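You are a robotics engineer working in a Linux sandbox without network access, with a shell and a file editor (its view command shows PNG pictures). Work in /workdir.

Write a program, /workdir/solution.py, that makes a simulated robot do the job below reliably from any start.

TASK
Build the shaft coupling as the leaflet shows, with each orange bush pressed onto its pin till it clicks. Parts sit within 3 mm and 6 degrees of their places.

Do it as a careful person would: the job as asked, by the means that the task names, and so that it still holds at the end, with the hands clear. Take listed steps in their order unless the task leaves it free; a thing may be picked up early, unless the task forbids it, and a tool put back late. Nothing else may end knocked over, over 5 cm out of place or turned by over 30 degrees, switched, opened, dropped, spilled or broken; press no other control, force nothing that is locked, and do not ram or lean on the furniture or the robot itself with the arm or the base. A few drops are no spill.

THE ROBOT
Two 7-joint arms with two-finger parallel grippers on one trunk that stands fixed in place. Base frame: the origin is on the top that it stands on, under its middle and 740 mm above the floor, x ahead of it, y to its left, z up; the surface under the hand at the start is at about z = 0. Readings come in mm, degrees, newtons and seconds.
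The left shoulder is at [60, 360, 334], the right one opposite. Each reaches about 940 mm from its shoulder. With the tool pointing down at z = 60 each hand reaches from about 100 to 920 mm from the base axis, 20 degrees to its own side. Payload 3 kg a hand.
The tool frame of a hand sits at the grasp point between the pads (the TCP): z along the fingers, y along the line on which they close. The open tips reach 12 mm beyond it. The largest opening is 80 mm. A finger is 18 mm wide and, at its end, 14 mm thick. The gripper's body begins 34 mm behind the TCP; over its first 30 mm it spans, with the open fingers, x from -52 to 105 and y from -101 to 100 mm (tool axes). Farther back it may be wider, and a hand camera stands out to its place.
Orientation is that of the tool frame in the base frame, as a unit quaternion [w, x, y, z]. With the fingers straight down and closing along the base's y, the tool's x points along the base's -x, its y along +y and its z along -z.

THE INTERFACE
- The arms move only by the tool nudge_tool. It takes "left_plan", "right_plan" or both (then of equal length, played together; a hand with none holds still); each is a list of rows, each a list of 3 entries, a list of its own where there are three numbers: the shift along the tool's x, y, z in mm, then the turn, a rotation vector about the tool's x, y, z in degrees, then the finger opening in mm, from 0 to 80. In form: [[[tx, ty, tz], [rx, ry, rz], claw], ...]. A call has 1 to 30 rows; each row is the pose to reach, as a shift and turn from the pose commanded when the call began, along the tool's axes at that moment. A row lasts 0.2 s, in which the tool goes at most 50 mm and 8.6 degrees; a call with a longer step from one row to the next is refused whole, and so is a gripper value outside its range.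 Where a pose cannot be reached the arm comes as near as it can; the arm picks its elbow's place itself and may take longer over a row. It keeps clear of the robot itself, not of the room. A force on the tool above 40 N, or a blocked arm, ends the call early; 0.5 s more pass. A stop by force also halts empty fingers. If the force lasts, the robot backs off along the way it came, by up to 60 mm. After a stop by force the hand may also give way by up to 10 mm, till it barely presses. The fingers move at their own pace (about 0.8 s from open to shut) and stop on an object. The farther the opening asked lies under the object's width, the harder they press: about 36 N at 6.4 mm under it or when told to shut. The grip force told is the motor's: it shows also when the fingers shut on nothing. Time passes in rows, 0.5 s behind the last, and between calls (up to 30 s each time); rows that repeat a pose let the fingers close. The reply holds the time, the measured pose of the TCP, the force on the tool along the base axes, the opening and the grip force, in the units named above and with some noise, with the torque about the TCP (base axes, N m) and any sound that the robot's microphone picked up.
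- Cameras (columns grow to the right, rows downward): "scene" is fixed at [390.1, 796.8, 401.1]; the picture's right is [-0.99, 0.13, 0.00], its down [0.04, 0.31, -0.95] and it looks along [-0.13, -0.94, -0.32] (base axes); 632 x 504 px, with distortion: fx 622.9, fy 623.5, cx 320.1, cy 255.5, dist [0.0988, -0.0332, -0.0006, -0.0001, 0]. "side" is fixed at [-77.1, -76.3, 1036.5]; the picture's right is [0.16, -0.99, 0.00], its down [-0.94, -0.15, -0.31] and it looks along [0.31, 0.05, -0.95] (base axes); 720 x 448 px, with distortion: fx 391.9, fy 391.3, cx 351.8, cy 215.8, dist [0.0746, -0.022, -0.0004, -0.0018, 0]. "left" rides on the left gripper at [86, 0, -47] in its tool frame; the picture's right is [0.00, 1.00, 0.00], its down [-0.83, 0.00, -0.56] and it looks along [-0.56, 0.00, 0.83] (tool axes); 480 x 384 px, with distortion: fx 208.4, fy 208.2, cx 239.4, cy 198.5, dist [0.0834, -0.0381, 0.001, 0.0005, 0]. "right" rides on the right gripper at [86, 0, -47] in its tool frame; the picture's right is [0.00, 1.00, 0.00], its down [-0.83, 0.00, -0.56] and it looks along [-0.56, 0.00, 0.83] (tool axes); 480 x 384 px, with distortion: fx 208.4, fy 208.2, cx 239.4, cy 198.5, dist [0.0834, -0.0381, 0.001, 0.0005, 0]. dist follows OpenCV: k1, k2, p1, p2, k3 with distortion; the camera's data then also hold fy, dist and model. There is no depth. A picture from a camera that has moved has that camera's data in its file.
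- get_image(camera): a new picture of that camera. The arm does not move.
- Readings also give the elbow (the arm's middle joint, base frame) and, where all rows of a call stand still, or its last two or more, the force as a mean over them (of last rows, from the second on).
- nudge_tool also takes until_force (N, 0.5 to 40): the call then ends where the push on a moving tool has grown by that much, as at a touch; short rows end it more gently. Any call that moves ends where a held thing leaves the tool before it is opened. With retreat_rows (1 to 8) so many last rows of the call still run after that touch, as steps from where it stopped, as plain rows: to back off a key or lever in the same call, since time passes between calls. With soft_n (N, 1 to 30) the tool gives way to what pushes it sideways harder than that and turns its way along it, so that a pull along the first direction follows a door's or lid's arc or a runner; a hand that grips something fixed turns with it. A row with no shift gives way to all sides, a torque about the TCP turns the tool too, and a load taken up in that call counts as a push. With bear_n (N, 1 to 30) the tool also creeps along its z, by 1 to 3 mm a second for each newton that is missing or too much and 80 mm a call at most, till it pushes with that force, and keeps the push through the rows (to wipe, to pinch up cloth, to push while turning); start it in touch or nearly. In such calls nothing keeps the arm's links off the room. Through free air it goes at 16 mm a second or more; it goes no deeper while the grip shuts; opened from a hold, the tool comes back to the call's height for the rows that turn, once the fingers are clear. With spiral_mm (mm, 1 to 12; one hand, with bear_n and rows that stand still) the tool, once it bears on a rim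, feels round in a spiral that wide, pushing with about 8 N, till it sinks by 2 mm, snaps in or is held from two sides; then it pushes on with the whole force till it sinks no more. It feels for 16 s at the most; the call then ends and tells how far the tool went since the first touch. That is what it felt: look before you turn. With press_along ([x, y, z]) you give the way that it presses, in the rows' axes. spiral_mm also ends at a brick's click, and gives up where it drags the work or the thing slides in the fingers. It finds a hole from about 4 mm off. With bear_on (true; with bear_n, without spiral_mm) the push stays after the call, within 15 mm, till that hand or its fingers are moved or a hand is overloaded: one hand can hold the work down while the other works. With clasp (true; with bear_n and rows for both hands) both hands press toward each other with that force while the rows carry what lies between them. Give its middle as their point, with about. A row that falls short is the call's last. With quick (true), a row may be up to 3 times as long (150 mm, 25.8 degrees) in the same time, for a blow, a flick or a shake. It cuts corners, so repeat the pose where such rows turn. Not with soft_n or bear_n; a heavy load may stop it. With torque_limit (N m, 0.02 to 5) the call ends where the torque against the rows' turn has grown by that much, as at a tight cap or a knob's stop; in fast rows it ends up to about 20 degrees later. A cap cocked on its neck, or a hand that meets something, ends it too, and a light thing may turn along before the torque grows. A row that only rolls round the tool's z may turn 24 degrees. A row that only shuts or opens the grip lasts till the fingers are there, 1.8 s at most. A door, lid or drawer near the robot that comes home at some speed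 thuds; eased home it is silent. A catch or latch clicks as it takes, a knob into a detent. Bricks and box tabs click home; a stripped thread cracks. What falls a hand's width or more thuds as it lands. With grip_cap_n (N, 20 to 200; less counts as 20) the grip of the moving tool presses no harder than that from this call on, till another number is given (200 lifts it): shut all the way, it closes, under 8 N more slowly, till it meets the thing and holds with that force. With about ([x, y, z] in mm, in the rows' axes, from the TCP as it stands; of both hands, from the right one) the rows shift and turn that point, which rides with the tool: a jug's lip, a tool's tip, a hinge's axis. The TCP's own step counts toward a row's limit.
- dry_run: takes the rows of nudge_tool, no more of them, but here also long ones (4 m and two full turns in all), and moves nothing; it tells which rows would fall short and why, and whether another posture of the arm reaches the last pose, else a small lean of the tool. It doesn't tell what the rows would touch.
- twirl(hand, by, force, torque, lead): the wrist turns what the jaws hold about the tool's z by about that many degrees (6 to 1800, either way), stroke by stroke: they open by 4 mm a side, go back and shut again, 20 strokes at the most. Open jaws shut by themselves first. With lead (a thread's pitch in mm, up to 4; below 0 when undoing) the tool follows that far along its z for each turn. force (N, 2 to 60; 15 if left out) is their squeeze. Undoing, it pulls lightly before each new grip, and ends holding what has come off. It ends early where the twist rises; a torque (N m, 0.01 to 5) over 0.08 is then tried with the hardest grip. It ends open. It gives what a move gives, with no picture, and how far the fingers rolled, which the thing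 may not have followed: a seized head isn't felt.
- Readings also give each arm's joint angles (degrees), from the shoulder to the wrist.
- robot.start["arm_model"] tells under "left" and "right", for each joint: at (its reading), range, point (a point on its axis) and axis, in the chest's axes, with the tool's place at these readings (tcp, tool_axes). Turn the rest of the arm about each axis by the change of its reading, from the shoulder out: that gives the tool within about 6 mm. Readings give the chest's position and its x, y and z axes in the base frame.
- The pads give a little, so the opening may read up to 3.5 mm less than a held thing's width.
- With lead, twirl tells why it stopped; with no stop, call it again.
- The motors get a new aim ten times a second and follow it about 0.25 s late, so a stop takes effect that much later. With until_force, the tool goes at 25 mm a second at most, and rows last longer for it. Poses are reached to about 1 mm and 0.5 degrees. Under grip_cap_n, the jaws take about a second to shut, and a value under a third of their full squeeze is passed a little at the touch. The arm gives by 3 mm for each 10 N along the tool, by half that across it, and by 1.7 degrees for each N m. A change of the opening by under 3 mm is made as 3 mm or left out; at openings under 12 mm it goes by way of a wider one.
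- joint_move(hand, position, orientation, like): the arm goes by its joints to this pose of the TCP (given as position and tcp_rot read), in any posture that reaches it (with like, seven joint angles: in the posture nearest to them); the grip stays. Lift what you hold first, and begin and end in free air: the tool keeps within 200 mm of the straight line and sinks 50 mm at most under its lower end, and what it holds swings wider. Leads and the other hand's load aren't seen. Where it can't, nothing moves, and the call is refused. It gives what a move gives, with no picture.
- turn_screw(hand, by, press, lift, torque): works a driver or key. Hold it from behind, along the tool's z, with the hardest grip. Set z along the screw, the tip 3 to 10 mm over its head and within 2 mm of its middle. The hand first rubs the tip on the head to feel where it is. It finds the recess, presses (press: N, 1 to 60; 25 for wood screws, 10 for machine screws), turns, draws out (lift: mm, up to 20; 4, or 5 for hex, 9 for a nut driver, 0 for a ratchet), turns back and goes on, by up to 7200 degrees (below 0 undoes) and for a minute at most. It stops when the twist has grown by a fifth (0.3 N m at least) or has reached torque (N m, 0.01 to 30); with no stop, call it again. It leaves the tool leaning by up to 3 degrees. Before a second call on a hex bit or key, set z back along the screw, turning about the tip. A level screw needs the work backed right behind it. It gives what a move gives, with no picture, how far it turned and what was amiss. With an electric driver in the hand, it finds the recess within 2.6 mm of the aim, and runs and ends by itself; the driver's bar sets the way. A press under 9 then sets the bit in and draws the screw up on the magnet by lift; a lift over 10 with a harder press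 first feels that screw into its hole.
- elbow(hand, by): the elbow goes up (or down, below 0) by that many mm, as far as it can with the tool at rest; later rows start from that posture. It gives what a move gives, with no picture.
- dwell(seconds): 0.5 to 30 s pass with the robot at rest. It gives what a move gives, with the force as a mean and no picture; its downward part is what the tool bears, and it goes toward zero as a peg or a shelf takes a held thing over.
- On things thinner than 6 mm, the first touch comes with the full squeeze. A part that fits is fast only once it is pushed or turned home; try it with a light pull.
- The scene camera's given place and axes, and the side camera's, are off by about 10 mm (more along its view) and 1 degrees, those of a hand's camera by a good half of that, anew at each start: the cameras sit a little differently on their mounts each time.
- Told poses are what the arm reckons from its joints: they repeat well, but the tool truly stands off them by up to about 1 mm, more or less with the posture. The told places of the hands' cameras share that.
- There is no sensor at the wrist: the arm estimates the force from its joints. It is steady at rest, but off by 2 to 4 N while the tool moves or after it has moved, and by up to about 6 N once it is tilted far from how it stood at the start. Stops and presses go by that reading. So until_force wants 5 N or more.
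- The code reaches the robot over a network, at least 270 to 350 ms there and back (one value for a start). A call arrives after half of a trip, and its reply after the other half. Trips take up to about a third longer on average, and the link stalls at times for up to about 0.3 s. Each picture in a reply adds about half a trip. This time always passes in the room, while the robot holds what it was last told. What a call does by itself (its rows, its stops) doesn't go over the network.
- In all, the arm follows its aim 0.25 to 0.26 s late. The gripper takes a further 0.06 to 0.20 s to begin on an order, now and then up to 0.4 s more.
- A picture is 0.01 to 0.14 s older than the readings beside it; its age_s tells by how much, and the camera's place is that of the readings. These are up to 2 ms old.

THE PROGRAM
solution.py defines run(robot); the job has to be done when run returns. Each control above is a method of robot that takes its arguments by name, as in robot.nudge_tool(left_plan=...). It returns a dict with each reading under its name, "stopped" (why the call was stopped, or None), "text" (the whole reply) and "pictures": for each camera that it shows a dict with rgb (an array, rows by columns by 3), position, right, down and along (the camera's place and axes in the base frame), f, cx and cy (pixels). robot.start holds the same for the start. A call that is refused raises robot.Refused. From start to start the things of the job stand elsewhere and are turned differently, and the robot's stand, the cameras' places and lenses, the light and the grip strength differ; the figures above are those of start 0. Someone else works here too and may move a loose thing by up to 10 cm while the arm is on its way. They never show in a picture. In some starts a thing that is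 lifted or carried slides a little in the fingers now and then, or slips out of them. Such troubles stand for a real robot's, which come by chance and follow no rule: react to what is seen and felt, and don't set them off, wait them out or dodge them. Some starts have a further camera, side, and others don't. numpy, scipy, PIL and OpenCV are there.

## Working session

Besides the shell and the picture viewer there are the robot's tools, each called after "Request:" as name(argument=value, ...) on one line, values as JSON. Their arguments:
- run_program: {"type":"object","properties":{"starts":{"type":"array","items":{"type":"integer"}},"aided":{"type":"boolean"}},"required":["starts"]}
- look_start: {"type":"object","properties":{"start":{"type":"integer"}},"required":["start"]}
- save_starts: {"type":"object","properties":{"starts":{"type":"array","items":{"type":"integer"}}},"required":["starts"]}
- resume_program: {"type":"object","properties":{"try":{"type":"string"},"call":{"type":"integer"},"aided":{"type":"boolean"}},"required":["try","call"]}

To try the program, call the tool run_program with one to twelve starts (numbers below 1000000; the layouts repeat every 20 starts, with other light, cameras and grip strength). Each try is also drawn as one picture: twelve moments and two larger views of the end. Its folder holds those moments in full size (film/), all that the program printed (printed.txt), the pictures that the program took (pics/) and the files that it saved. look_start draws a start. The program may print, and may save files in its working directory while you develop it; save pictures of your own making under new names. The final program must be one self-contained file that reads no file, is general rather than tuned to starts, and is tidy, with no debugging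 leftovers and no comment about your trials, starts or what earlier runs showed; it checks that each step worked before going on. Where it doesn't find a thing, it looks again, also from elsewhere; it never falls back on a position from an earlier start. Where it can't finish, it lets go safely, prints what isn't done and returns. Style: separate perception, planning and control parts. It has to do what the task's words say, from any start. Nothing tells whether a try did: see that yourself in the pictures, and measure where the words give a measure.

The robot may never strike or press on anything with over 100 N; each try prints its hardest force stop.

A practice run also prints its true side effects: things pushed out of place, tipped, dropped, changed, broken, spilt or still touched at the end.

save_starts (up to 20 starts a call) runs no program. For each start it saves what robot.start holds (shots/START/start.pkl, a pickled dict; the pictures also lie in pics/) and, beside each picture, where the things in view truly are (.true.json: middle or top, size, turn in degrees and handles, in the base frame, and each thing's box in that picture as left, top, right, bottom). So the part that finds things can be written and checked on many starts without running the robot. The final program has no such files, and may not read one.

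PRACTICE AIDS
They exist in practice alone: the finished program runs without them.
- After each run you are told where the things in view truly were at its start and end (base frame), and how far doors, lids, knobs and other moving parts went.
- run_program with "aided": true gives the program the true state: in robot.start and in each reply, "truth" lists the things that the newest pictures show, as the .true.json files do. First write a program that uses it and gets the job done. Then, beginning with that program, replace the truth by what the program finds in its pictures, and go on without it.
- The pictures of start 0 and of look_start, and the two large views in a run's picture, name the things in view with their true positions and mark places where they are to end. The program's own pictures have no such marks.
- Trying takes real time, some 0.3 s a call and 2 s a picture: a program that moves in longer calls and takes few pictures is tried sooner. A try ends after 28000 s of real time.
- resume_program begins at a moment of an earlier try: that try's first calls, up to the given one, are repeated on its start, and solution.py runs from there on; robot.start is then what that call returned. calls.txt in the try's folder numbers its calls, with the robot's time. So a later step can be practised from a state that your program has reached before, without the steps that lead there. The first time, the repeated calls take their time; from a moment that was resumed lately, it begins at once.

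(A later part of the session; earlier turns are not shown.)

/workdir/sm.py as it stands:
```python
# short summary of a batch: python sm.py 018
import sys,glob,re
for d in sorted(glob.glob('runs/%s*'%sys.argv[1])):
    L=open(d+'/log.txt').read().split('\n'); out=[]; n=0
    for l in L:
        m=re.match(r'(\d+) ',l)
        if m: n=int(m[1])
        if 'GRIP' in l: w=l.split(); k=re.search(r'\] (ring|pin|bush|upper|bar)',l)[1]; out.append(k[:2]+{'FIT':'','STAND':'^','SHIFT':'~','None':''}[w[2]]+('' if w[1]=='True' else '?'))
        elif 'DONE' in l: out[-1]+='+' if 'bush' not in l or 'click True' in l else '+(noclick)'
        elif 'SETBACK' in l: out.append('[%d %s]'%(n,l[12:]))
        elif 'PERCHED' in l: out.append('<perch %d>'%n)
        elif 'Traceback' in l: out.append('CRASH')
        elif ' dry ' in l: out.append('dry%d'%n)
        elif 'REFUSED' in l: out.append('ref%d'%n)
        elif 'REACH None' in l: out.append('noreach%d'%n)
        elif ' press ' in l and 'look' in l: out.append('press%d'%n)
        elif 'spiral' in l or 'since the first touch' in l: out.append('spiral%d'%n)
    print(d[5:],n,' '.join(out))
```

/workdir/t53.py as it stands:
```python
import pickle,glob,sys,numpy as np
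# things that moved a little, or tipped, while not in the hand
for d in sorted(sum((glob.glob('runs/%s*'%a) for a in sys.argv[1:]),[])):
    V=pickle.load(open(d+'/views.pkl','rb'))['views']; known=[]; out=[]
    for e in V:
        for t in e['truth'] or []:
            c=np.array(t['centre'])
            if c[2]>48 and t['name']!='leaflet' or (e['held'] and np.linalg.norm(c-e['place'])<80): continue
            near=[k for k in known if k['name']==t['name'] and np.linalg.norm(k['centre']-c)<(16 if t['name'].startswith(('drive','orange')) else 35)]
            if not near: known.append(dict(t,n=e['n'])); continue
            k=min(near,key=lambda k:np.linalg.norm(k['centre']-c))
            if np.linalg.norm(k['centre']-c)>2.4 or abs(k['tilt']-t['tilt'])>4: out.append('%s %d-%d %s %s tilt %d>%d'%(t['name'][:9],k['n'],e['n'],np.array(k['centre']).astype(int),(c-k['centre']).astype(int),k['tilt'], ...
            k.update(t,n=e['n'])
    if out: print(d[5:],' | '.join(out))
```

Request:
run_program(starts=[120,121,122,123,124,125,127,130,134,136,138,139], aided=true)

```text
start 120: the program ran to its end; ended at 948 s after 455 calls; force stops 1, the hardest at 40 N; side effects: none; picture: runs/023_start120/film.png
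truly, at the start (base frame, mm): brass distance ring middle [381.0, -46.0, 4.0], turned -140.0 degrees; drive pin middle [361.0, 282.0, 24.0], turned -99.0 degrees; drive pin middle [408.0, 149.0, 20.0], turned 140.0 degrees; drive pin middle [151.0, -27.0, 20.0], turned -126.0 degrees; drive pin middle [437.0, -115.0, 20.0], turned 49.0 degrees; drive pin middle [373.0, 46.0, 20.0], turned -40.0 degrees; drive pin middle [173.0, 252.0, 20.0], turned -97.0 degrees; upper coupling half middle [410.0, -331.0, 22.0], turned 99.0 degrees; line-up bar middle [328.0, 99.0, 47.0], turned 53.0 degrees; orange bush middle [105.0, -228.0, 9.0], turned -23.0 degrees; orange bush middle [363.0, -240.0, 9.0], turned 167.0 degrees; orange bush middle [276.0, -246.0, 9.0], turned -78.0 degrees; orange bush middle [440.0, 3.0, 9.0], turned -106.0 degrees; orange bush middle [178.0, -278.0, 9.0], turned -89.0 degrees; orange bush middle [233.0, -184.0, 9.0], turned 179.0 degrees; leaflet middle [589.0, -35.0, 133.0], turned -95.0 degrees
truly, at the end (base frame, mm): brass distance ring middle [280.0, -41.0, 54.0], turned -154.0 degrees; drive pin middle [281.0, -76.0, 55.0], turned -76.0 degrees; drive pin middle [280.0, -6.0, 55.0], turned -129.0 degrees; drive pin middle [250.0, -24.0, 55.0], turned -170.0 degrees; drive pin middle [311.0, -58.0, 55.0], turned 34.0 degrees; drive pin middle [311.0, -23.0, 55.0], turned 6.0 degrees; drive pin middle [250.0, -59.0, 55.0], turned -7.0 degrees; upper coupling half middle [280.0, -41.0, 80.0], turned 91.0 degrees; line-up bar middle [280.0, -41.0, 74.0], turned 39.0 degrees; orange bush middle [280.0, -6.0, 66.0], turned -79.0 degrees; orange bush middle [281.0, -76.0, 66.0], turned -149.0 degrees; orange bush middle [250.0, -59.0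, 66.0], turned -62.0 degrees; orange bush middle [311.0, -23.0, 66.0], turned 150.0 degrees; orange bush middle [311.0, -58.0, 66.0], turned -58.0 degrees; orange bush middle [250.0, -24.0, 66.0], turned 180.0 degrees
Setback: the fingers missed the pin.
Setback: the fingers missed the pin.
Setback: the fingers missed the pin.
The coupling is built.
calls 455 views 129 real 1278 s cpu 127

start 121: the program ran to its end; ended at 937 s after 443 calls; force stops 0; side effects: none; picture: runs/023_start121/film.png
truly, at the start (base frame, mm): brass distance ring middle [489.0, -12.0, 4.0], turned -47.0 degrees; drive pin middle [432.0, -18.0, 20.0], turned -9.0 degrees; drive pin middle [442.0, 161.0, 20.0], turned 118.0 degrees; drive pin middle [441.0, 77.0, 20.0], turned -122.0 degrees; drive pin middle [582.0, 373.0, 20.0], turned -63.0 degrees; drive pin middle [511.0, 146.0, 20.0], turned -176.0 degrees; drive pin middle [405.0, 271.0, 20.0], turned 82.0 degrees; upper coupling half middle [442.0, -311.0, 22.0], turned -144.0 degrees; line-up bar middle [361.0, 166.0, 47.0], turned 19.0 degrees; orange bush middle [360.0, -176.0, 9.0], turned -102.0 degrees; orange bush middle [235.0, 153.0, 9.0], turned 47.0 degrees; orange bush middle [242.0, -84.0, 9.0], turned 55.0 degrees; orange bush middle [136.0, 41.0, 9.0], turned -52.0 degrees; orange bush middle [217.0, 27.0, 9.0], turned 122.0 degrees; orange bush middle [283.0, -78.0, 9.0], turned -111.0 degrees; leaflet middle [646.0, 96.0, 133.0], turned -89.0 degrees
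truly, at the end (base frame, mm): brass distance ring middle [330.0, 60.0, 54.0], turned -2.0 degrees; drive pin middle [360.0, 78.0, 55.0], turned -24.0 degrees; drive pin middle [330.0, 25.0, 55.0], turned -149.0 degrees; drive pin middle [360.0, 43.0, 55.0], turned 177.0 degrees; drive pin middle [299.0, 77.0, 55.0], turned 179.0 degrees; drive pin middle [330.0, 95.0, 55.0], turned -104.0 degrees; drive pin middle [300.0, 42.0, 55.0], turned 51.0 degrees; upper coupling half middle [330.0, 59.0, 80.0], turned -150.0 degrees; line-up bar middle [330.0, 59.0, 74.0], turned 125.0 degrees; orange bush middle [360.0, 43.0, 66.0], turned 153.0 degrees; orange bush middle [360.0, 78.0, 66.0], turned 62.0 degrees; orange bush middle [330.0, 95.0, 66.0], turned 16.0 degrees; orange bush middle [299.0, 77.0, 66.0], turned 52.0 degrees; orange bush middle [330.0, 25.0, 66.0], turned 168.0 degrees; orange bush middle [300.0, 42.0, 66.0], turned 67.0 degrees; brown box lid flap middle [265.0, -904.0, 2.0], turned to 0.0 degrees (shut 90.0, open 0.0)
truly, parts that move: brown box lid flap turns from 90 (shut) to 0 (open) degrees: 0 at the start, 0 to 0 on the way, 0 at the end
Setback: the bench has changed near the pin.
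Setback: the bush is not where it seemed.
The coupling is built.
calls 443 views 122 real 1201 s cpu 126

start 122: the program ran to its end; ended at 926 s after 408 calls; force stops 0; side effects: none; picture: runs/023_start122/film.png
truly, at the start (base frame, mm): brass distance ring middle [270.0, -186.0, 4.0], turned -40.0 degrees; drive pin middle [432.0, 42.0, 20.0], turned -162.0 degrees; drive pin middle [450.0, -112.0, 20.0], turned -83.0 degrees; drive pin middle [260.0, 259.0, 20.0], turned -43.0 degrees; drive pin middle [122.0, -63.0, 20.0], turned 145.0 degrees; drive pin middle [354.0, 40.0, 20.0], turned 144.0 degrees; drive pin middle [368.0, 228.0, 20.0], turned -173.0 degrees; upper coupling half middle [202.0, -448.0, 22.0], turned 105.0 degrees; line-up bar middle [541.0, 217.0, 47.0], turned 91.0 degrees; orange bush middle [183.0, -64.0, 9.0], turned 177.0 degrees; orange bush middle [391.0, -338.0, 9.0], turned 105.0 degrees; orange bush middle [473.0, -394.0, 9.0], turned -133.0 degrees; orange bush middle [409.0, -129.0, 9.0], turned 33.0 degrees; orange bush middle [191.0, -326.0, 9.0], turned -61.0 degrees; orange bush middle [459.0, -268.0, 9.0], turned 0.0 degrees; leaflet middle [641.0, -182.0, 133.0], turned -89.0 degrees
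truly, at the end (base frame, mm): brass distance ring middle [331.0, -91.0, 54.0], turned -25.0 degrees; drive pin middle [361.0, -73.0, 55.0], turned -88.0 degrees; drive pin middle [331.0, -125.0, 55.0], turned -128.0 degrees; drive pin middle [361.0, -108.0, 55.0], turned -89.0 degrees; drive pin middle [301.0, -108.0, 55.0], turned -112.0 degrees; drive pin middle [301.0, -73.0, 55.0], turned -97.0 degrees; drive pin middle [331.0, -56.0, 55.0], turned -97.0 degrees; upper coupling half middle [331.0, -91.0, 80.0], turned -150.0 degrees; line-up bar middle [331.0, -91.0, 74.0], turned 136.0 degrees; orange bush middle [301.0, -108.0, 66.0], turned -139.0 degrees; orange bush middle [331.0, -125.0, 66.0], turned 150.0 degrees; orange bush middle [331.0, -56.0, 66.0], turned -43.0 degrees; orange bush middle [361.0, -73.0, 66.0], turned -27.0 degrees; orange bush middle [301.0, -73.0, 66.0], turned -16.0 degrees; orange bush middle [361.0, -108.0, 66.0], turned 120.0 degrees; yellow tray middle [295.0, 900.0, 13.0], turned -93.0 degrees
The coupling is built.
calls 408 views 113 real 1228 s cpu 118

start 123: the program ran to its end; ended at 824 s after 359 calls; force stops 0; side effects: none; picture: runs/023_start123/film.png
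truly, at the start (base frame, mm): brass distance ring middle [315.0, 192.0, 4.0], turned -107.0 degrees; drive pin middle [214.0, 370.0, 20.0], turned 46.0 degrees; drive pin middle [275.0, 380.0, 20.0], turned 168.0 degrees; drive pin middle [220.0, -126.0, 20.0], turned 70.0 degrees; drive pin middle [138.0, 194.0, 20.0], turned -157.0 degrees; drive pin middle [87.0, 36.0, 20.0], turned 61.0 degrees; drive pin middle [371.0, 37.0, 20.0], turned 112.0 degrees; upper coupling half middle [356.0, -305.0, 22.0], turned 144.0 degrees; line-up bar middle [501.0, 304.0, 47.0], turned -70.0 degrees; orange bush middle [178.0, -106.0, 9.0], turned -86.0 degrees; orange bush middle [130.0, -26.0, 9.0], turned 164.0 degrees; orange bush middle [158.0, 112.0, 9.0], turned -38.0 degrees; orange bush middle [113.0, 151.0, 9.0], turned -15.0 degrees; orange bush middle [231.0, 90.0, 9.0], turned -71.0 degrees; orange bush middle [165.0, -330.0, 9.0], turned 143.0 degrees; leaflet middle [507.0, 4.0, 133.0], turned -90.0 degrees
truly, at the end (base frame, mm): brass distance ring middle [230.0, 9.0, 54.0], turned -153.0 degrees; drive pin middle [230.0, 44.0, 55.0], turned 136.0 degrees; drive pin middle [260.0, 27.0, 55.0], turned -143.0 degrees; drive pin middle [230.0, -26.0, 55.0], turned -135.0 degrees; drive pin middle [200.0, 26.0, 55.0], turned -142.0 degrees; drive pin middle [85.0, 12.0, 9.0], turned 16.0 degrees; drive pin middle [200.0, -9.0, 55.0], turned 111.0 degrees; upper coupling half middle [356.0, -305.0, 22.0], turned 144.0 degrees; line-up bar middle [501.0, 304.0, 47.0], turned -70.0 degrees; orange bush middle [178.0, -106.0, 9.0], turned -86.0 degrees; orange bush middle [130.0, -26.0, 9.0], turned 164.0 degrees; orange bush middle [158.0, 112.0, 9.0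], turned -38.0 degrees; orange bush middle [113.0, 151.0, 9.0], turned -15.0 degrees; orange bush middle [231.0, 90.0, 9.0], turned -71.0 degrees; orange bush middle [165.0, -330.0, 9.0], turned 143.0 degrees
Setback: the ring slipped out of the hand.
Setback: the pin slipped out of the hand.
Setback: the pin slipped out of the hand.
Setback: the pin slipped out of the hand.
Setback: the pin slipped out of the hand.
Not done: 1 x pin not fitted, 6 x bush not fitted, 1 x upper half not fitted, 1 x bar not fitted.
calls 359 views 105 real 1005 s cpu 191

start 124: the program ran to its end; ended at 898 s after 433 calls; force stops 0; side effects: none; picture: runs/023_start124/film.png
truly, at the start (base frame, mm): brass distance ring middle [119.0, -10.0, 4.0], turned 55.0 degrees; drive pin middle [436.0, 168.0, 20.0], turned -54.0 degrees; drive pin middle [365.0, 120.0, 20.0], turned 55.0 degrees; drive pin middle [256.0, 109.0, 20.0], turned 46.0 degrees; drive pin middle [194.0, 113.0, 20.0], turned -131.0 degrees; drive pin middle [430.0, 315.0, 20.0], turned 127.0 degrees; drive pin middle [389.0, -6.0, 20.0], turned 154.0 degrees; upper coupling half middle [393.0, -286.0, 22.0], turned -116.0 degrees; line-up bar middle [127.0, 77.0, 47.0], turned -37.0 degrees; orange bush middle [93.0, -222.0, 9.0], turned -112.0 degrees; orange bush middle [412.0, -108.0, 9.0], turned -21.0 degrees; orange bush middle [324.0, -72.0, 9.0], turned 41.0 degrees; orange bush middle [380.0, 72.0, 9.0], turned -47.0 degrees; orange bush middle [37.0, -129.0, 9.0], turned -73.0 degrees; orange bush middle [211.0, -136.0, 9.0], turned 136.0 degrees; leaflet middle [578.0, 30.0, 133.0], turned -90.0 degrees
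truly, at the end (base frame, mm): brass distance ring middle [281.0, 11.0, 54.0], turned 25.0 degrees; drive pin middle [250.0, 27.0, 55.0], turned 82.0 degrees; drive pin middle [280.0, 45.0, 55.0], turned 160.0 degrees; drive pin middle [311.0, -7.0, 55.0], turned -44.0 degrees; drive pin middle [311.0, 28.0, 55.0], turned -98.0 degrees; drive pin middle [281.0, -25.0, 55.0], turned 53.0 degrees; drive pin middle [250.0, -8.0, 55.0], turned 171.0 degrees; upper coupling half middle [281.0, 10.0, 80.0], turned -149.0 degrees; line-up bar middle [281.0, 10.0, 74.0], turned 39.0 degrees; orange bush middle [250.0, 27.0, 66.0], turned -135.0 degrees; orange bush middle [281.0, -25.0, 66.0], turned 25.0 degrees; orange bush middle [311.0, 28.0, 66.0], turned 72.0 degrees; orange bush middle [250.0, -8.0, 66.0], turned -17.0 degrees; orange bush middle [311.0, -7.0, 66.0], turned -88.0 degrees; orange bush middle [280.0, 45.0, 66.0], turned 62.0 degrees
Setback: the upper half slipped out of the hand.
The coupling is built.
calls 433 views 119 real 1258 s cpu 131

start 125: the program ran to its end; ended at 967 s after 450 calls; force stops 0; side effects: none; picture: runs/023_start125/film.png
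truly, at the start (base frame, mm): brass distance ring middle [342.0, 407.0, 4.0], turned -78.0 degrees; drive pin middle [429.0, 133.0, 20.0], turned -20.0 degrees; drive pin middle [336.0, 406.0, 20.0], turned 172.0 degrees; drive pin middle [339.0, -122.0, 20.0], turned 150.0 degrees; drive pin middle [229.0, 125.0, 20.0], turned 81.0 degrees; drive pin middle [431.0, 375.0, 20.0], turned 8.0 degrees; drive pin middle [472.0, 197.0, 20.0], turned -164.0 degrees; upper coupling half middle [361.0, -314.0, 22.0], turned 154.0 degrees; line-up bar middle [558.0, 324.0, 47.0], turned -131.0 degrees; orange bush middle [434.0, -63.0, 9.0], turned 137.0 degrees; orange bush middle [238.0, -93.0, 9.0], turned 93.0 degrees; orange bush middle [341.0, -75.0, 9.0], turned 122.0 degrees; orange bush middle [244.0, -348.0, 9.0], turned -53.0 degrees; orange bush middle [427.0, 93.0, 9.0], turned 101.0 degrees; orange bush middle [203.0, -36.0, 9.0], turned -69.0 degrees; leaflet middle [618.0, -22.0, 133.0], turned -85.0 degrees
truly, at the end (base frame, mm): brass distance ring middle [331.0, 11.0, 54.0], turned 86.0 degrees; drive pin middle [300.0, -7.0, 55.0], turned 174.0 degrees; drive pin middle [331.0, 45.0, 55.0], turned -84.0 degrees; drive pin middle [361.0, 27.0, 55.0], turned -166.0 degrees; drive pin middle [361.0, -8.0, 55.0], turned -23.0 degrees; drive pin middle [330.0, -25.0, 55.0], turned -128.0 degrees; drive pin middle [301.0, 28.0, 55.0], turned -14.0 degrees; upper coupling half middle [331.0, 10.0, 80.0], turned 149.0 degrees; line-up bar middle [331.0, 10.0, 74.0], turned 169.0 degrees; orange bush middle [330.0, -25.0, 66.0], turned 47.0 degrees; orange bush middle [301.0, 28.0, 66.0], turned 139.0 degrees; orange bush middle [361.0, -8.0, 66.0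], turned 92.0 degrees; orange bush middle [331.0, 45.0, 66.0], turned -112.0 degrees; orange bush middle [300.0, -7.0, 66.0], turned 117.0 degrees; orange bush middle [361.0, 27.0, 66.0], turned 4.0 degrees
Setback: the pin slipped out of the hand.
The coupling is built.
calls 450 views 123 real 1181 s cpu 121

start 127: the program ran to its end; ended at 1058 s after 492 calls; force stops 0; side effects: none; picture: runs/023_start127/film.png
truly, at the start (base frame, mm): brass distance ring middle [317.0, 109.0, 4.0], turned -148.0 degrees; drive pin middle [170.0, 266.0, 20.0], turned -134.0 degrees; drive pin middle [453.0, 51.0, 20.0], turned -163.0 degrees; drive pin middle [146.0, 106.0, 20.0], turned -131.0 degrees; drive pin middle [254.0, 86.0, 20.0], turned -106.0 degrees; drive pin middle [341.0, -95.0, 20.0], turned 146.0 degrees; drive pin middle [493.0, 356.0, 20.0], turned 160.0 degrees; upper coupling half middle [388.0, -213.0, 22.0], turned 112.0 degrees; line-up bar middle [387.0, 134.0, 47.0], turned -103.0 degrees; orange bush middle [213.0, -247.0, 9.0], turned 155.0 degrees; orange bush middle [171.0, -176.0, 9.0], turned 25.0 degrees; orange bush middle [206.0, -28.0, 9.0], turned 175.0 degrees; orange bush middle [75.0, -146.0, 9.0], turned -144.0 degrees; orange bush middle [494.0, -209.0, 9.0], turned -36.0 degrees; orange bush middle [265.0, -71.0, 9.0], turned -47.0 degrees; leaflet middle [622.0, 123.0, 133.0], turned -89.0 degrees
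truly, at the end (base frame, mm): brass distance ring middle [330.0, 9.0, 54.0], turned 33.0 degrees; drive pin middle [330.0, -26.0, 55.0], turned -161.0 degrees; drive pin middle [360.0, -8.0, 55.0], turned -172.0 degrees; drive pin middle [300.0, -9.0, 55.0], turned -164.0 degrees; drive pin middle [299.0, 26.0, 55.0], turned 165.0 degrees; drive pin middle [360.0, 27.0, 55.0], turned 15.0 degrees; drive pin middle [329.0, 44.0, 55.0], turned 56.0 degrees; upper coupling half middle [330.0, 9.0, 80.0], turned 90.0 degrees; line-up bar middle [330.0, 9.0, 74.0], turned -56.0 degrees; orange bush middle [329.0, 44.0, 66.0], turned -21.0 degrees; orange bush middle [360.0, -8.0, 66.0], turned -50.0 degrees; orange bush middle [360.0, 27.0, 66.0], turned -109.0 degrees; orange bush middle [330.0, -26.0, 66.0], turned -102.0 degrees; orange bush middle [299.0, 26.0, 66.0], turned -83.0 degrees; orange bush middle [300.0, -9.0, 66.0], turned -90.0 degrees
Setback: the bush slipped out of the hand.
Setback: the bush slipped out of the hand.
The coupling is built.
calls 492 views 137 real 1343 s cpu 137

start 130: the program ran to its end; ended at 1048 s after 482 calls; force stops 0; side effects: none; picture: runs/023_start130/film.png
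truly, at the start (base frame, mm): brass distance ring middle [448.0, 203.0, 4.0], turned -14.0 degrees; drive pin middle [430.0, -164.0, 20.0], turned -56.0 degrees; drive pin middle [312.0, -281.0, 20.0], turned -27.0 degrees; drive pin middle [218.0, -216.0, 20.0], turned -111.0 degrees; drive pin middle [242.0, 77.0, 20.0], turned -134.0 degrees; drive pin middle [199.0, -75.0, 20.0], turned -27.0 degrees; drive pin middle [356.0, 159.0, 20.0], turned 40.0 degrees; upper coupling half middle [365.0, -375.0, 22.0], turned 17.0 degrees; line-up bar middle [552.0, 70.0, 47.0], turned 130.0 degrees; orange bush middle [231.0, -122.0, 9.0], turned -119.0 degrees; orange bush middle [323.0, -80.0, 9.0], turned -113.0 degrees; orange bush middle [340.0, -480.0, 9.0], turned 20.0 degrees; orange bush middle [165.0, -171.0, 9.0], turned -148.0 degrees; orange bush middle [118.0, -238.0, 9.0], turned 76.0 degrees; orange bush middle [185.0, -492.0, 9.0], turned -51.0 degrees; leaflet middle [555.0, -228.0, 133.0], turned -91.0 degrees
truly, at the end (base frame, mm): brass distance ring middle [331.0, -189.0, 54.0], turned -29.0 degrees; drive pin middle [361.0, -171.0, 55.0], turned -43.0 degrees; drive pin middle [362.0, -206.0, 55.0], turned -41.0 degrees; drive pin middle [301.0, -208.0, 55.0], turned -50.0 degrees; drive pin middle [330.0, -155.0, 55.0], turned -57.0 degrees; drive pin middle [332.0, -225.0, 55.0], turned -82.0 degrees; drive pin middle [300.0, -173.0, 55.0], turned -42.0 degrees; upper coupling half middle [331.0, -189.0, 80.0], turned 31.0 degrees; line-up bar middle [331.0, -189.0, 74.0], turned 100.0 degrees; orange bush middle [330.0, -155.0, 66.0], turned -12.0 degrees; orange bush middle [300.0, -173.0, 66.0], turned -141.0 degrees; orange bush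 middle [362.0, -206.0, 66.0], turned 6.0 degrees; orange bush middle [301.0, -208.0, 66.0], turned 122.0 degrees; orange bush middle [332.0, -225.0, 66.0], turned 17.0 degrees; orange bush middle [361.0, -171.0, 66.0], turned 6.0 degrees; yellow tray middle [295.0, 800.0, 13.0], turned -93.0 degrees
Setback: the pin slipped out of the hand.
The coupling is built.
calls 482 views 130 real 1486 s cpu 172

start 134: the program ran to its end; ended at 825 s after 386 calls; force stops 0; side effects: none; picture: runs/023_start134/film.png
truly, at the start (base frame, mm): brass distance ring middle [397.0, 21.0, 4.0], turned -91.0 degrees; drive pin middle [154.0, 56.0, 20.0], turned -15.0 degrees; drive pin middle [45.0, 125.0, 20.0], turned 162.0 degrees; drive pin middle [429.0, 169.0, 20.0], turned 92.0 degrees; drive pin middle [438.0, -46.0, 20.0], turned -16.0 degrees; drive pin middle [353.0, 364.0, 20.0], turned -111.0 degrees; drive pin middle [204.0, -133.0, 20.0], turned -43.0 degrees; upper coupling half middle [321.0, -293.0, 22.0], turned 128.0 degrees; line-up bar middle [352.0, 154.0, 47.0], turned -23.0 degrees; orange bush middle [198.0, -43.0, 9.0], turned 176.0 degrees; orange bush middle [338.0, -198.0, 9.0], turned 178.0 degrees; orange bush middle [203.0, -238.0, 9.0], turned 173.0 degrees; orange bush middle [363.0, 80.0, 9.0], turned 173.0 degrees; orange bush middle [121.0, -58.0, 9.0], turned 177.0 degrees; orange bush middle [368.0, -93.0, 9.0], turned -127.0 degrees; leaflet middle [571.0, 52.0, 133.0], turned -87.0 degrees
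truly, at the end (base frame, mm): brass distance ring middle [281.0, -41.0, 54.0], turned -90.0 degrees; drive pin middle [311.0, -58.0, 55.0], turned -134.0 degrees; drive pin middle [280.0, -6.0, 55.0], turned -122.0 degrees; drive pin middle [250.0, -24.0, 55.0], turned -72.0 degrees; drive pin middle [311.0, -23.0, 55.0], turned -15.0 degrees; drive pin middle [281.0, -76.0, 55.0], turned 127.0 degrees; drive pin middle [251.0, -59.0, 55.0], turned -163.0 degrees; upper coupling half middle [280.0, -41.0, 80.0], turned 91.0 degrees; line-up bar middle [281.0, -41.0, 74.0], turned -52.0 degrees; orange bush middle [250.0, -24.0, 66.0], turned -124.0 degrees; orange bush middle [251.0, -59.0, 66.0], turned 59.0 degrees; orange bush middle [280.0, -6.0, 66.0], turned -142.0 degrees; orange bush middle [311.0, -58.0, 66.0], turned -112.0 degrees; orange bush middle [311.0, -23.0, 66.0], turned 163.0 degrees; orange bush middle [281.0, -76.0, 66.0], turned -98.0 degrees
The coupling is built.
calls 386 views 111 real 1109 s cpu 106

start 136: the program ran to its end; ended at 1140 s after 514 calls; force stops 0; side effects: none; picture: runs/023_start136/film.png
truly, at the start (base frame, mm): brass distance ring middle [136.0, 230.0, 4.0], turned -174.0 degrees; drive pin middle [244.0, 431.0, 20.0], turned 171.0 degrees; drive pin middle [503.0, 386.0, 20.0], turned 55.0 degrees; drive pin middle [173.0, -53.0, 20.0], turned -40.0 degrees; drive pin middle [381.0, 151.0, 20.0], turned 12.0 degrees; drive pin middle [387.0, 217.0, 20.0], turned 149.0 degrees; drive pin middle [343.0, -62.0, 20.0], turned 52.0 degrees; upper coupling half middle [248.0, -225.0, 22.0], turned 169.0 degrees; line-up bar middle [383.0, 36.0, 47.0], turned -35.0 degrees; orange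 bush middle [207.0, 192.0, 9.0], turned 85.0 degrees; orange bush middle [112.0, -147.0, 9.0], turned -119.0 degrees; orange bush middle [278.0, -54.0, 9.0], turned 52.0 degrees; orange bush middle [275.0, 145.0, 9.0], turned -16.0 degrees; orange bush middle [108.0, -246.0, 9.0], turned 37.0 degrees; orange bush middle [392.0, -169.0, 9.0], turned 98.0 degrees; leaflet middle [570.0, 46.0, 133.0], turned -97.0 degrees
truly, at the end (base frame, mm): brass distance ring middle [280.0, 59.0, 54.0], turned -66.0 degrees; drive pin middle [250.0, 42.0, 55.0], turned -85.0 degrees; drive pin middle [280.0, 25.0, 55.0], turned -94.0 degrees; drive pin middle [310.0, 78.0, 55.0], turned 37.0 degrees; drive pin middle [249.0, 77.0, 55.0], turned 82.0 degrees; drive pin middle [280.0, 95.0, 55.0], turned 150.0 degrees; drive pin middle [310.0, 42.0, 55.0], turned -37.0 degrees; upper coupling half middle [280.0, 60.0, 80.0], turned 151.0 degrees; line-up bar middle [280.0, 60.0, 74.0], turned -35.0 degrees; orange bush middle [249.0, 77.0, 66.0], turned 160.0 degrees; orange bush middle [310.0, 42.0, 66.0], turned -13.0 degrees; orange bush middle [280.0, 25.0, 66.0], turned 114.0 degrees; orange bush middle [250.0, 42.0, 66.0], turned 15.0 degrees; orange bush middle [280.0, 95.0, 66.0], turned -35.0 degrees; orange bush middle [310.0, 78.0, 66.0], turned 144.0 degrees; brown box lid flap middle [215.0, -904.0, 2.0], turned to 0.0 degrees (shut 90.0, open 0.0)
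truly, parts that move: brown box lid flap turns from 90 (shut) to 0 (open) degrees: 0 at the start, 0 to 0 on the way, 0 at the end
Setback: the ring slipped out of the hand.
Setback: the pin slipped out of the hand.
Setback: the bush is not where it seemed.
The coupling is built.
calls 514 views 140 real 1351 s cpu 176

start 138: the program ran to its end; ended at 1011 s after 476 calls; force stops 0; side effects: none; picture: runs/023_start138/film.png
truly, at the start (base frame, mm): brass distance ring middle [131.0, 242.0, 4.0], turned -123.0 degrees; drive pin middle [455.0, 20.0, 20.0], turned -29.0 degrees; drive pin middle [416.0, 211.0, 9.0], turned 0.0 degrees; drive pin middle [266.0, -66.0, 20.0], turned 91.0 degrees; drive pin middle [414.0, 104.0, 20.0], turned -136.0 degrees; drive pin middle [247.0, 101.0, 20.0], turned 156.0 degrees; drive pin middle [446.0, -25.0, 20.0], turned 146.0 degrees; upper coupling half middle [318.0, -392.0, 22.0], turned 67.0 degrees; line-up bar middle [394.0, 153.0, 47.0], turned 68.0 degrees; orange bush middle [392.0, -208.0, 9.0], turned 174.0 degrees; orange bush middle [399.0, -72.0, 9.0], turned -116.0 degrees; orange bush middle [215.0, -98.0, 9.0], turned 138.0 degrees; orange bush middle [475.0, 123.0, 9.0], turned 110.0 degrees; orange bush middle [274.0, -160.0, 9.0], turned -179.0 degrees; orange bush middle [346.0, -257.0, 9.0], turned -58.0 degrees; leaflet middle [644.0, 43.0, 133.0], turned -87.0 degrees
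truly, at the end (base frame, mm): brass distance ring middle [330.0, 10.0, 54.0], turned -16.0 degrees; drive pin middle [361.0, -8.0, 55.0], turned -13.0 degrees; drive pin middle [300.0, 27.0, 55.0], turned -99.0 degrees; drive pin middle [361.0, 27.0, 55.0], turned 136.0 degrees; drive pin middle [330.0, -26.0, 55.0], turned -136.0 degrees; drive pin middle [300.0, -8.0, 55.0], turned 157.0 degrees; drive pin middle [330.0, 44.0, 55.0], turned -135.0 degrees; upper coupling half middle [330.0, 10.0, 80.0], turned -30.0 degrees; line-up bar middle [330.0, 9.0, 74.0], turned -142.0 degrees; orange bush middle [300.0, 27.0, 66.0], turned -64.0 degrees; orange bush middle [330.0, 44.0, 66.0], turned -55.0 degrees; orange bush middle [361.0, 27.0, 66.0], turned 33.0 degrees; orange bush middle [361.0, -8.0, 66.0], turned 92.0 degrees; orange bush middle [330.0, -26.0, 66.0], turned -118.0 degrees; orange bush middle [300.0, -8.0, 66.0], turned -162.0 degrees
The coupling is built.
calls 476 views 128 real 1342 s cpu 160

start 139: the program ran to its end; ended at 814 s after 395 calls; force stops 0; side effects: none; picture: runs/023_start139/film.png
truly, at the start (base frame, mm): brass distance ring middle [440.0, -105.0, 4.0], turned -20.0 degrees; drive pin middle [410.0, -45.0, 20.0], turned -5.0 degrees; drive pin middle [204.0, 278.0, 20.0], turned 81.0 degrees; drive pin middle [133.0, -50.0, 20.0], turned -17.0 degrees; drive pin middle [439.0, 95.0, 20.0], turned 7.0 degrees; drive pin middle [384.0, 42.0, 20.0], turned 24.0 degrees; drive pin middle [335.0, 34.0, 20.0], turned 164.0 degrees; upper coupling half middle [445.0, -364.0, 22.0], turned -37.0 degrees; line-up bar middle [341.0, 275.0, 47.0], turned 167.0 degrees; orange bush middle [422.0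, -236.0, 9.0], turned 89.0 degrees; orange bush middle [334.0, -167.0, 9.0], turned -5.0 degrees; orange bush middle [332.0, -243.0, 9.0], turned -133.0 degrees; orange bush middle [468.0, -202.0, 9.0], turned -5.0 degrees; orange bush middle [251.0, -15.0, 9.0], turned -24.0 degrees; orange bush middle [233.0, -372.0, 9.0], turned -9.0 degrees; leaflet middle [646.0, -85.0, 133.0], turned -89.0 degrees
truly, at the end (base frame, mm): brass distance ring middle [331.0, -90.0, 54.0], turned -34.0 degrees; drive pin middle [331.0, -125.0, 55.0], turned -65.0 degrees; drive pin middle [331.0, -55.0, 55.0], turned -173.0 degrees; drive pin middle [361.0, -108.0, 55.0], turned -1.0 degrees; drive pin middle [301.0, -108.0, 55.0], turned 172.0 degrees; drive pin middle [301.0, -73.0, 55.0], turned -65.0 degrees; drive pin middle [361.0, -72.0, 55.0], turned -121.0 degrees; upper coupling half middle [331.0, -90.0, 80.0], turned 91.0 degrees; line-up bar middle [331.0, -91.0, 74.0], turned 138.0 degrees; orange bush middle [361.0, -108.0, 66.0], turned 61.0 degrees; orange bush middle [301.0, -73.0, 66.0], turned 143.0 degrees; orange bush middle [331.0, -125.0, 66.0], turned -58.0 degrees; orange bush middle [301.0, -108.0, 66.0], turned -95.0 degrees; orange bush middle [331.0, -55.0, 66.0], turned -36.0 degrees; orange bush middle [361.0, -72.0, 66.0], turned -83.0 degrees; yellow tray middle [295.0, 900.0, 13.0], turned -93.0 degrees
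The coupling is built.
calls 395 views 111 real 1189 s cpu 107
```

```bash
cd /workdir && cp -r src bak/b023 && python sm.py 023 && python t53.py 023 && grep -h "LEAFLET" runs/023*/log.txt | cut -c1-110
```

```text
023_start120 455 ri+ pi+ pi+ pi+ pi+ pi? [173 the fingers missed the pin] pi? [192 the fingers missed the pin] pi? [212 the fingers missed the pin] pi+ pi+ bu+ bu+ bu+ bu+ bu+ bu+ up+ ba+
023_start121 443 ri+ pi+ [103 the bench has changed near the pin] pi+ pi+ pi+ pi+ pi+ bu+ bu+ bu+(noclick) press303 [314 the bush is not where it seemed] bu+ bu+ bu+ up+ ba+
023_start122 408 ri+ pi+ pi+ pi+ pi+ pi+ pi+ bu+ bu+ bu+ bu+ bu+(noclick) press333 bu+ up+ ba+
023_start123 359 ri [63 the ring slipped out of the hand] ri+ pi [109 the pin slipped out of the hand] pi+ pi [152 the pin slipped out of the hand] pi+ pi~ [194 the pin slipped out of the hand] pi^ ref215 ref216 ref217 pi+ pi [263 the pin slipped out of the hand] pi+ pi~ pi^ pi+
023_start124 433 ri+ pi+ pi+ pi+ pi+ pi+ pi+ bu+ bu+ bu+ bu+ bu+ bu spiral353+ up [368 the upper half slipped out of the hand] up+ ba+
023_start125 450 pi ri+ pi+ pi [136 the pin slipped out of the hand] pi+ pi+ pi+ pi+ pi+ bu+ bu+ bu+ bu+ bu+ bu+ up+ ba+
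023_start127 492 ri^ ri+ pi+ pi+ pi+ pi+ pi+ pi+ bu+ bu+ bu+(noclick) press308 bu [324 the bush slipped out of the hand] bu+ bu [364 the bush slipped out of the hand] bu+ bu^ bu+ up+ ba+
023_start130 482 ri+ pi+ pi+ pi [137 the pin slipped out of the hand] pi+ pi+ pi+ pi~ pi^ pi+ bu+ bu+ bu+ bu+ bu+ bu+ up+ ba+
023_start134 386 ri+ pi+ pi+ pi+ pi+ pi+ pi+ bu+ bu+ bu+ bu+ bu+ bu+ up+ ba+
023_start136 514 ri [65 the ring slipped out of the hand] ri+ pi+ pi+ pi+ pi [180 the pin slipped out of the hand] pi+ pi+ pi~ pi^ pi+ bu+ bu+ bu+ bu+ bu+ [434 the bush is not where it seemed] bu+ up+ ba+
023_start138 476 ri+ pi+ pi+ pi+ pi+ pi+ pi~ pi^ pi+ bu+ bu+ bu+ bu+ bu+ bu spiral423+ up+ ba+
023_start139 395 ri+ pi+ pi+ pi+ pi+ pi+ pi+ bu+ bu+ bu+ bu+ bu+ bu+ up+ ba+
023_start124 upper cou 366-372 [ 393 -286   22] [3 4 0] tilt 0>0
023_start127 orange bu 322-328 [  75 -146    9] [-3  1  0] tilt 0>0
023_start130 drive pin 249-261 [469 241   8] [-4  0 12] tilt 90>0
023_start136 brass dis 63-70 [136 230   4] [3 4 0] tilt 0>0 | drive pin 242-281 [403 149   9] [ 1 -5 11] tilt 90>0
   LEAFLET wall [718.] [587.9 -39.1 134. ] [589.0, -35.0, 133.0] pits 7 furniture [(244.0, 189.0, 16), (369.0,
   LEAFLET wall [764.] [646.2  96.6 134. ] [646.0, 96.0, 133.0] pits 7 furniture [(293.0, 290.0, 14), (419.0, 
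   LEAFLET wall [766.] [ 638.9 -166.5  134. ] [641.0, -182.0, 133.0] pits 7 furniture [(294.0, 139.0, 16), (42
   LEAFLET wall [666.] [505.9   3.5 134. ] [507.0, 4.0, 133.0] pits 7 furniture [(195.0, 239.0, 16), (319.0, 2
   LEAFLET wall [716.] [577.2  29.4 134. ] [578.0, 30.0, 133.0] pits 7 furniture [(245.0, 240.0, 16), (369.0, 
   LEAFLET wall [764.] [616.3 -17.5 134. ] [618.0, -22.0, 133.0] pits 7 furniture [(294.0, 239.0, 16), (419.0,
   LEAFLET wall [766.] [619.8 123.6 134. ] [622.0, 123.0, 133.0] pits 7 furniture [(294.0, 239.0, 14), (418.0,
   LEAFLET wall [766.] [ 554.6 -228.9  134. ] [555.0, -228.0, 133.0] pits 7 furniture [(293.0, 39.0, 16), (419
   LEAFLET wall [718.] [570.1  52.3 134. ] [571.0, 52.0, 133.0] pits 7 furniture [(244.0, 190.0, 16), (370.0, 
   LEAFLET wall [716.] [568.   43.5 134. ] [570.0, 46.0, 133.0] pits 7 furniture [(244.0, 290.0, 14), (369.0, 
   LEAFLET wall [764.] [641.9  45.5 134. ] [644.0, 43.0, 133.0] pits 6 furniture [(294.0, 240.0, 14), (418.0, 
   LEAFLET wall [766.] [644.5 -85.6 134. ] [646.0, -85.0, 133.0] pits 7 furniture [(293.0, 139.0, 16), (420.0,
```

```bash
cd /workdir && grep -n "SETBACK" runs/023_start120/log.txt; awk '/SETBACK the fingers missed/{print NR}' runs/023_start120/log.txt | while read n; do sed -n "$((n-12)),$((n+1))p" runs/023_start120/log.txt | cut -c1-230; echo ------; done; grep -n -i "stopped\|above 40\|force" runs/023_start120/log.txt | cut -c1-260 | grep -v "until\|grew\|grown" | head
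```

```text
208:!!! SETBACK the fingers missed the pin
230:!!! SETBACK the fingers missed the pin
253:!!! SETBACK the fingers missed the pin
   REACH ('pin', 'right', array([359.6, 283.7,  37.2]), 'yaw 90 tilt 0 cost 0.3', 22, False, 'FIT')
164 go r take t347 [359.6 283.7 155. ] err [ 0.2 -0.2 -0.5] F [0.4, 0.4, -0.3] w 21.9  
165 look r take view 51
166 go r take t349 [361.2 283.3 155. ] err [-0.4  0.1 -0.3] F [0.3, 0.6, -0.6] w 21.9  
167 go r take t353 [361.2 283.3  60.2] err [-0.2 -0.5  0.1] F [-1.8, 1.3, -0.7] w 21.9  
168 look r take view 52
169 go r take t355 [361.1 284.4  60.2] err [-0.2 -0.6  0.1] F [-1.9, 1.3, -0.7] w 21.9  
170 go r take t358 [361.1 284.4  37. ] err [-0.   0.3 -0.1] F [-0.3, 2.7, 0.5] w 21.9  
171 look r take view 53
172 go r grip<take t361 [361.1 284.4  37. ] err [-0.   0.3 -0.1] F [-0.3, 2.7, 0.5] w 15.4  
   GRIP False FIT held [-1.2 -0.  36.9] [  0.2  -0.  -57.3] pin [361.1 285.9  20. ] off [ 0.1  3.9 -4. ] tilt 0/0
173 go r take t362 [361.1 284.4  37. ] err [-0.   0.3 -0.2] F [-0.4, 2.7, 0.5] w 22.5  
!!! SETBACK the fingers missed the pin
174 go r rise<recover t365 [361.1 284.4 155. ] err [-0.2 -0.2 -0.1] F [0.2, 0.4, 0.8] w 22.5  
------
182 jm r take t384 [361.2 283.3 155. ] err [-0.  -0.4 -0. ] F [-0.5, 0.6, -0.3] w 19.6 q [  63   40    2   87   -2   53 -189] dq 1 
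   REACH ('pin', 'right', array([361.2, 283.3,  37.2]), 'yaw -105 tilt 0 cost 0.2', 22, False, 'FIT')
184 go r take t386 [361.2 283.3 155. ] err [-0.3 -0.2  0.1] F [-0.7, 0.7, -0.3] w 22.5  
185 look r take view 57
186 go r take t388 [360.9 280.7 155. ] err [ 0.4 -0.4 -0.1] F [-0.3, 1.1, -0.9] w 22.5  
187 go r take t392 [360.9 280.7  60.2] err [-0.2 -0.1 -0.7] F [0.5, -0.2, 1.0] w 22.5  
188 look r take view 58
189 go r take t396 [360.4 279.9  37. ] err [0.1 0.4 0.1] F [-1.3, 1.2, 0.1] w 22.5  
190 look r take view 59
191 go r grip<take t398 [360.4 279.9  37. ] err [0.1 0.4 0.1] F [-1.3, 1.2, 0.1] w 15.4  
   GRIP False FIT held [-2.1  0.1 37.1] [  0.2   0.1 -57.3] pin [360.1 278.4  20. ] off [-0.9 -3.6 -4. ] tilt 0/0
192 go r take t400 [360.4 279.9  37. ] err [0.1 0.4 0.1] F [-1.4, 1.2, 0.1] w 22.5  
!!! SETBACK the fingers missed the pin
193 go r rise<recover t403 [360.4 279.9 155. ] err [ 0.5 -0.1 -0. ] F [-1.3, 0.8, -0.9] w 22.5  
------
   REACH ('pin', 'right', array([360.9, 280.7,  37.2]), 'yaw 120 tilt 0 cost 1.0', 22, False, 'FIT')
203 go r take t429 [360.9 280.7 155. ] err [-0.1 -0.2  0.1] F [-0.4, 1.3, 0.4] w 22.5  
204 look r take view 63
205 go r take t430 [360.3 283.6 155. ] err [-0.1 -0.  -0.2] F [-0.2, 0.9, -0.1] w 22.5  
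206 go r take t435 [360.3 283.6  60.2] err [-0.1 -0.  -0.4] F [-2.5, -0.2, -0.1] w 22.5  
207 look r take view 64
208 go r take t437 [359.7 284.7  60.2] err [ 0.3 -0.  -0.2] F [-2.2, -0.2, -0.6] w 22.5  
209 go r take t440 [359.7 284.7  37. ] err [ 0.1 -0.1 -0.4] F [-1.0, -0.8, 0.1] w 22.5  
210 look r take view 65
211 go r grip<take t443 [359.7 284.7  37. ] err [ 0.1 -0.1 -0.2] F [-0.9, -0.8, 0.1] w 15.4  
   GRIP False FIT held [-1.3  0.1 36.6] [  0.1  -0.1 -57.3] pin [359.1 285.7  20.2] off [-1.9  3.7 -3.8] tilt 0/0
212 go r take t444 [359.7 284.7  37. ] err [ 0.1 -0.1 -0.2] F [-1.1, -0.8, 0.1] w 22.5  
!!! SETBACK the fingers missed the pin
213 go r rise<recover t447 [359.7 284.7 155. ] err [-0.3 -0.2 -0.3] F [-3.2, 1.1, -1.2] w 22.5  
------
76:69 go l push_in<seat t156 [280.4 -39.8  57.2] err [-0.1 -0.4  7.1] F [-1.2, 2.2, 1.1] w 40.7  ["stopped in row 9 (left hand): the force on the tool changed by as much as was asked; the commanded pose now lies on the row's line, as far along as th"]
110:96 go r push_in<seat t214 [310.6 -22.4  64.7] err [-0.2  0.3  6.9] F [-0.6, -0.5, -1.3] w 6.9  ["stopped in row 18 (right hand): the force on the tool changed by as much as was asked; the commanded pose now lies on the row's line, as far along as "]
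136:116 go r push_in<seat t254 [250.6 -22.5  65.1] err [-0.3  0.2  7.2] F [0.0, 0.9, 0.6] w 7.1  ["stopped in row 17 (right hand): the force on the tool changed by as much as was asked; the commanded pose now lies on the row's line, as far along as "]
163:137 go r push_in<seat t294 [311.1 -57.5  64.9] err [0.1 0.5 6.8] F [-1.4, 0.1, 0.7] w 7.1  ["stopped in row 17 (right hand): the force on the tool changed by as much as was asked; the commanded pose now lies on the row's line, as far along as "]
190:158 go r push_in<seat t336 [280.6  -4.5  65. ] err [0.2 0.  6.8] F [-1.5, 0.3, 0.9] w 6.9  ["stopped in row 15 (right hand): the force on the tool changed by as much as was asked; the commanded pose now lies on the row's line, as far along as "]
285:238 go r push_in<seat t500 [250.3 -57.8  66.1] err [0.2 0.1 6.8] F [-0.2, 0.7, 1.4] w 7.1  ["stopped in row 17 (right hand): the force on the tool changed by as much as was asked; the commanded pose now lies on the row's line, as far along as "]
313:260 go r push_in<seat t542 [281.2 -75.   65.7] err [ 0.4  0.2 18.4] F [-3.0, 1.0, -1.3] w 7.1  ["stopped in row 6 (right hand): the force on the tool changed by as much as was asked; the commanded pose now lies on the row's line, as far along as t"]
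316:263 go r release<seat t549 [281.2 -73.7  69. ] err [-0.2 -0.1  0.2] F [-1.9, 0.4, -0.1] w 8.5  ['stopped in row 1 (right hand): the force on the tool passed its limit at 40 N (the readings are from after the stop); the commanded pose is now the me']
344:285 go l push_in<seat t594 [250.4 -23.2  67. ] err [ 0.3 -0.4 22.3] F [0.1, 0.9, -1.0] w 17.9  ["stopped in row 9 (left hand): the force on the tool changed by as much as was asked; the commanded pose now lies on the row's line, as far along as th"]
345:286 go l push_in<seat t598 [250.4 -23.2  67. ] err [-0.1 -0.2  7.2] F [-1.6, 1.0, 0.7] w 17.9  ["stopped in row 13 (left hand): the force on the tool changed by as much as was asked; the commanded pose now lies on the row's line, as far along as t"]
```

```bash
cd /workdir && grep -n "SETBACK\|REACH\|GRIP\|SCENE\|PERCH" runs/023_start123/log.txt | cut -c1-240 | tail -42
```

```text
121:   GRIP True FIT held [ 0.3 -0.2 37.1] [  0.    0.1 -57.3] pin [ 220.1 -126.    20.1] off [0.1 0.  0.1] tilt 0/0
123:!!! SETBACK the pin slipped out of the hand
132:   SCENE up(355,-305,21) bu(130,-26,9) bu(158,111,8) bu(163,-329,8) bu(178,-106,8) bu(231,88,9) bu(113,150,8) ba(501,303,46) pi(87,35,19) pi(273,379,19) pi(212,368,19) pi(371,35,19) pi(138,193,19) pi_(256,-85,8) built 2 missing []
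137:   REACH ('pin', 'right', array([273.5, 380. ,  38.2]), 'yaw -15 tilt 10 cost 1.6', 22, False, 'FIT')
146:   GRIP True FIT held [-6.6 -0.2 38.1] [ 10.1   0.1 -56.4] pin [275.7 380.2  20.3] off [0.7 0.2 0.3] tilt 0/0
149:   REACH ('pin', 'right', array([260. ,  27.6,  73.5]), 'yaw 30 tilt 10 cost 0.5', 16, False, 'FIT')
165:   REACH ('pin', 'right', array([371.8,  35.9,  36.7]), 'yaw 30 tilt 0 cost 0.1', 22, False, 'FIT')
173:   GRIP True FIT held [ 0.4 -0.1 36.9] [  0.1   0.1 -57.3] pin [372.1  36.5  20.1] off [ 1.1 -0.5  0.1] tilt 0/0
175:!!! SETBACK the pin slipped out of the hand
184:   SCENE up(355,-305,21) bu(130,-26,9) bu(158,111,8) bu(163,-329,8) bu(178,-106,8) bu(231,88,9) bu(113,150,8) ba(501,303,46) pi(87,35,19) pi(214,369,19) pi(138,193,19) pi_(256,-85,8) pi_(361,1,8) built 3 missing []
186:   REACH ('pin', 'right', array([138.3, 193.1,  37. ]), 'yaw 135 tilt 0 cost 0.7', 22, False, 'FIT')
195:   GRIP True FIT held [ 0.1 -0.2 37.2] [  0.1   0.2 -57.3] pin [139.4 194.1  20.1] off [1.4 0.1 0.1] tilt 0/0
198:   REACH ('pin', 'right', array([200.6,  27. ,  72.3]), 'yaw 150 tilt 0 cost 0.9', 16, False, 'FIT')
216:   REACH ('pin', 'left', array([256.6, -85.3,  14.2]), 'yaw 105 tilt 0 cost 8.8', 57, False, 'SHIFT')
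224:   GRIP True SHIFT held [10.7 16.7  9.2] [-31.8 -46.6  -9.9] pin [257.  -85.3   9.5] off [-0.  -0.3  0.5] tilt 80/80
226:!!! SETBACK the pin slipped out of the hand
234:   SCENE up(355,-305,21) bu(130,-26,9) bu(157,111,8) bu(163,-329,8) bu(178,-106,8) bu(231,88,9) bu(114,151,8) ba(501,303,46) pi(87,35,19) pi(214,369,19) pi_(361,1,8) pi_(247,-70,9) built 4 missing []
236:   REACH ('pin', 'left', array([254.1, -88.1,  17.3]), 'yaw 110 tilt 26 cost 0.3', 22, False, 'STAND')
246:   GRIP True STAND held [-32.    0.1  21.4] [ 53.9   0.5 -19.4] pin [247.3 -68.5   8.8] off [-0.7  2.5 -0.2] tilt 96/105
254:   REACH ('pin', 'left', array([ 244. , -119.7,   38.5]), 'yaw -90 tilt 65 cost 3.1', 20, False, 'FIT')
265:   SCENE up(355,-305,21) bu(130,-26,9) bu(157,111,8) bu(163,-329,8) bu(178,-105,8) bu(231,88,9) bu(114,151,8) ba(501,303,46) pi(87,35,19) pi(214,369,19) pi_(361,1,8) pi(243,-117,19) built 4 missing []
267:   REACH ('pin', 'left', array([ 243.4, -117.7,   36.9]), 'yaw -60 tilt 0 cost 0.2', 22, False, 'FIT')
275:   GRIP True FIT held [ 0.5  0.6 36.8] [ -0.3  -0.2 -57.3] pin [ 243.9 -117.5   19.8] off [-0.1 -0.5 -0.2] tilt 0/0
278:   REACH ('pin', 'left', array([230. , -25.9,  71.5]), 'yaw -90 tilt 0 cost 0.7', 16, False, 'FIT')
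297:   REACH ('pin', 'right', array([87.8, 36. , 39.7]), 'yaw -0 tilt 30 cost 3.3', 22, True, 'FIT')
305:   GRIP True FIT held [-20.1   0.   35.2] [ 28.5  -0.1 -49.7] pin [87.5 36.1 20.1] off [0.5 0.1 0.1] tilt 0/0
307:!!! SETBACK the pin slipped out of the hand
316:   SCENE up(355,-305,21) bu(130,-26,9) bu(158,111,8) bu(163,-329,8) bu(178,-106,8) bu(231,88,9) bu(114,151,8) ba(501,303,46) pi(214,369,19) pi_(361,1,8) pi_(85,12,8) built 5 missing []
319:   REACH ('pin', 'right', array([214.8, 369.9,  39.2]), 'yaw 165 tilt 20 cost 2.4', 22, True, 'FIT')
327:   GRIP True FIT held [13.2 -0.  37.2] [-19.5   0.1 -53.9] pin [215.3 369.5  19.9] off [ 1.3 -0.5 -0.1] tilt 0/0
331:   REACH ('pin', 'right', array([230.6,  44. ,  73.7]), 'yaw -105 tilt 20 cost 0.6', 16, False, 'FIT')
346:   REACH ('pin', 'right', array([361.9,   1.2,  14.1]), 'yaw -30 tilt 0 cost 7.7', 57, False, 'SHIFT')
354:   GRIP True SHIFT held [ 4.5 19.2  8.6] [-13.8 -54.8  -9.5] pin [361.8   2.1   9.5] off [0.8 0.1 0.5] tilt 80/80
357:   REACH ('pin', 'right', array([324.2, 143.7,  14.5]), 'yaw 120 tilt 0 cost 8.8', 49, False, 'FIT')
369:   SCENE up(355,-305,21) bu(130,-26,9) bu(158,111,8) bu(163,-329,8) bu(178,-106,8) bu(231,88,9) bu(114,151,8) ba(501,303,46) pi_(85,12,8) pi_(323,145,9) built 6 missing []
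371:   REACH ('pin', 'right', array([336.8, 158.4,  16.7]), 'yaw -136 tilt 20 cost 2.0', 22, False, 'STAND')
379:   GRIP True STAND held [-33.6   0.3  20.3] [ 54.1  -0.1 -19. ] pin [323.4 146.2   8.3] off [ 0.4 -0.8 -0.7] tilt 91/90
383:   REACH ('pin', 'right', array([336.8, 101.5,  39.5]), 'yaw 120 tilt 66 cost 2.4', 20, False, 'FIT')
394:   SCENE up(355,-305,21) bu(130,-26,9) bu(158,111,8) bu(163,-329,8) bu(178,-106,8) bu(231,88,9) bu(114,151,8) ba(501,303,46) pi_(85,12,8) pi(337,96,19) built 6 missing []
396:   REACH ('pin', 'right', array([337.9,  96.5,  36.9]), 'yaw 60 tilt 0 cost 0.3', 22, False, 'FIT')
404:   GRIP True FIT held [-0.4 -0.6 37.1] [  0.1   0.3 -57.3] pin [338.5  97.1  20. ] off [ 1.5 -0.9  0. ] tilt 0/0
407:   REACH ('pin', 'right', array([200.1,  -9.5,  72.3]), 'yaw 30 tilt 0 cost 2.4', 16, False, 'FIT')
```

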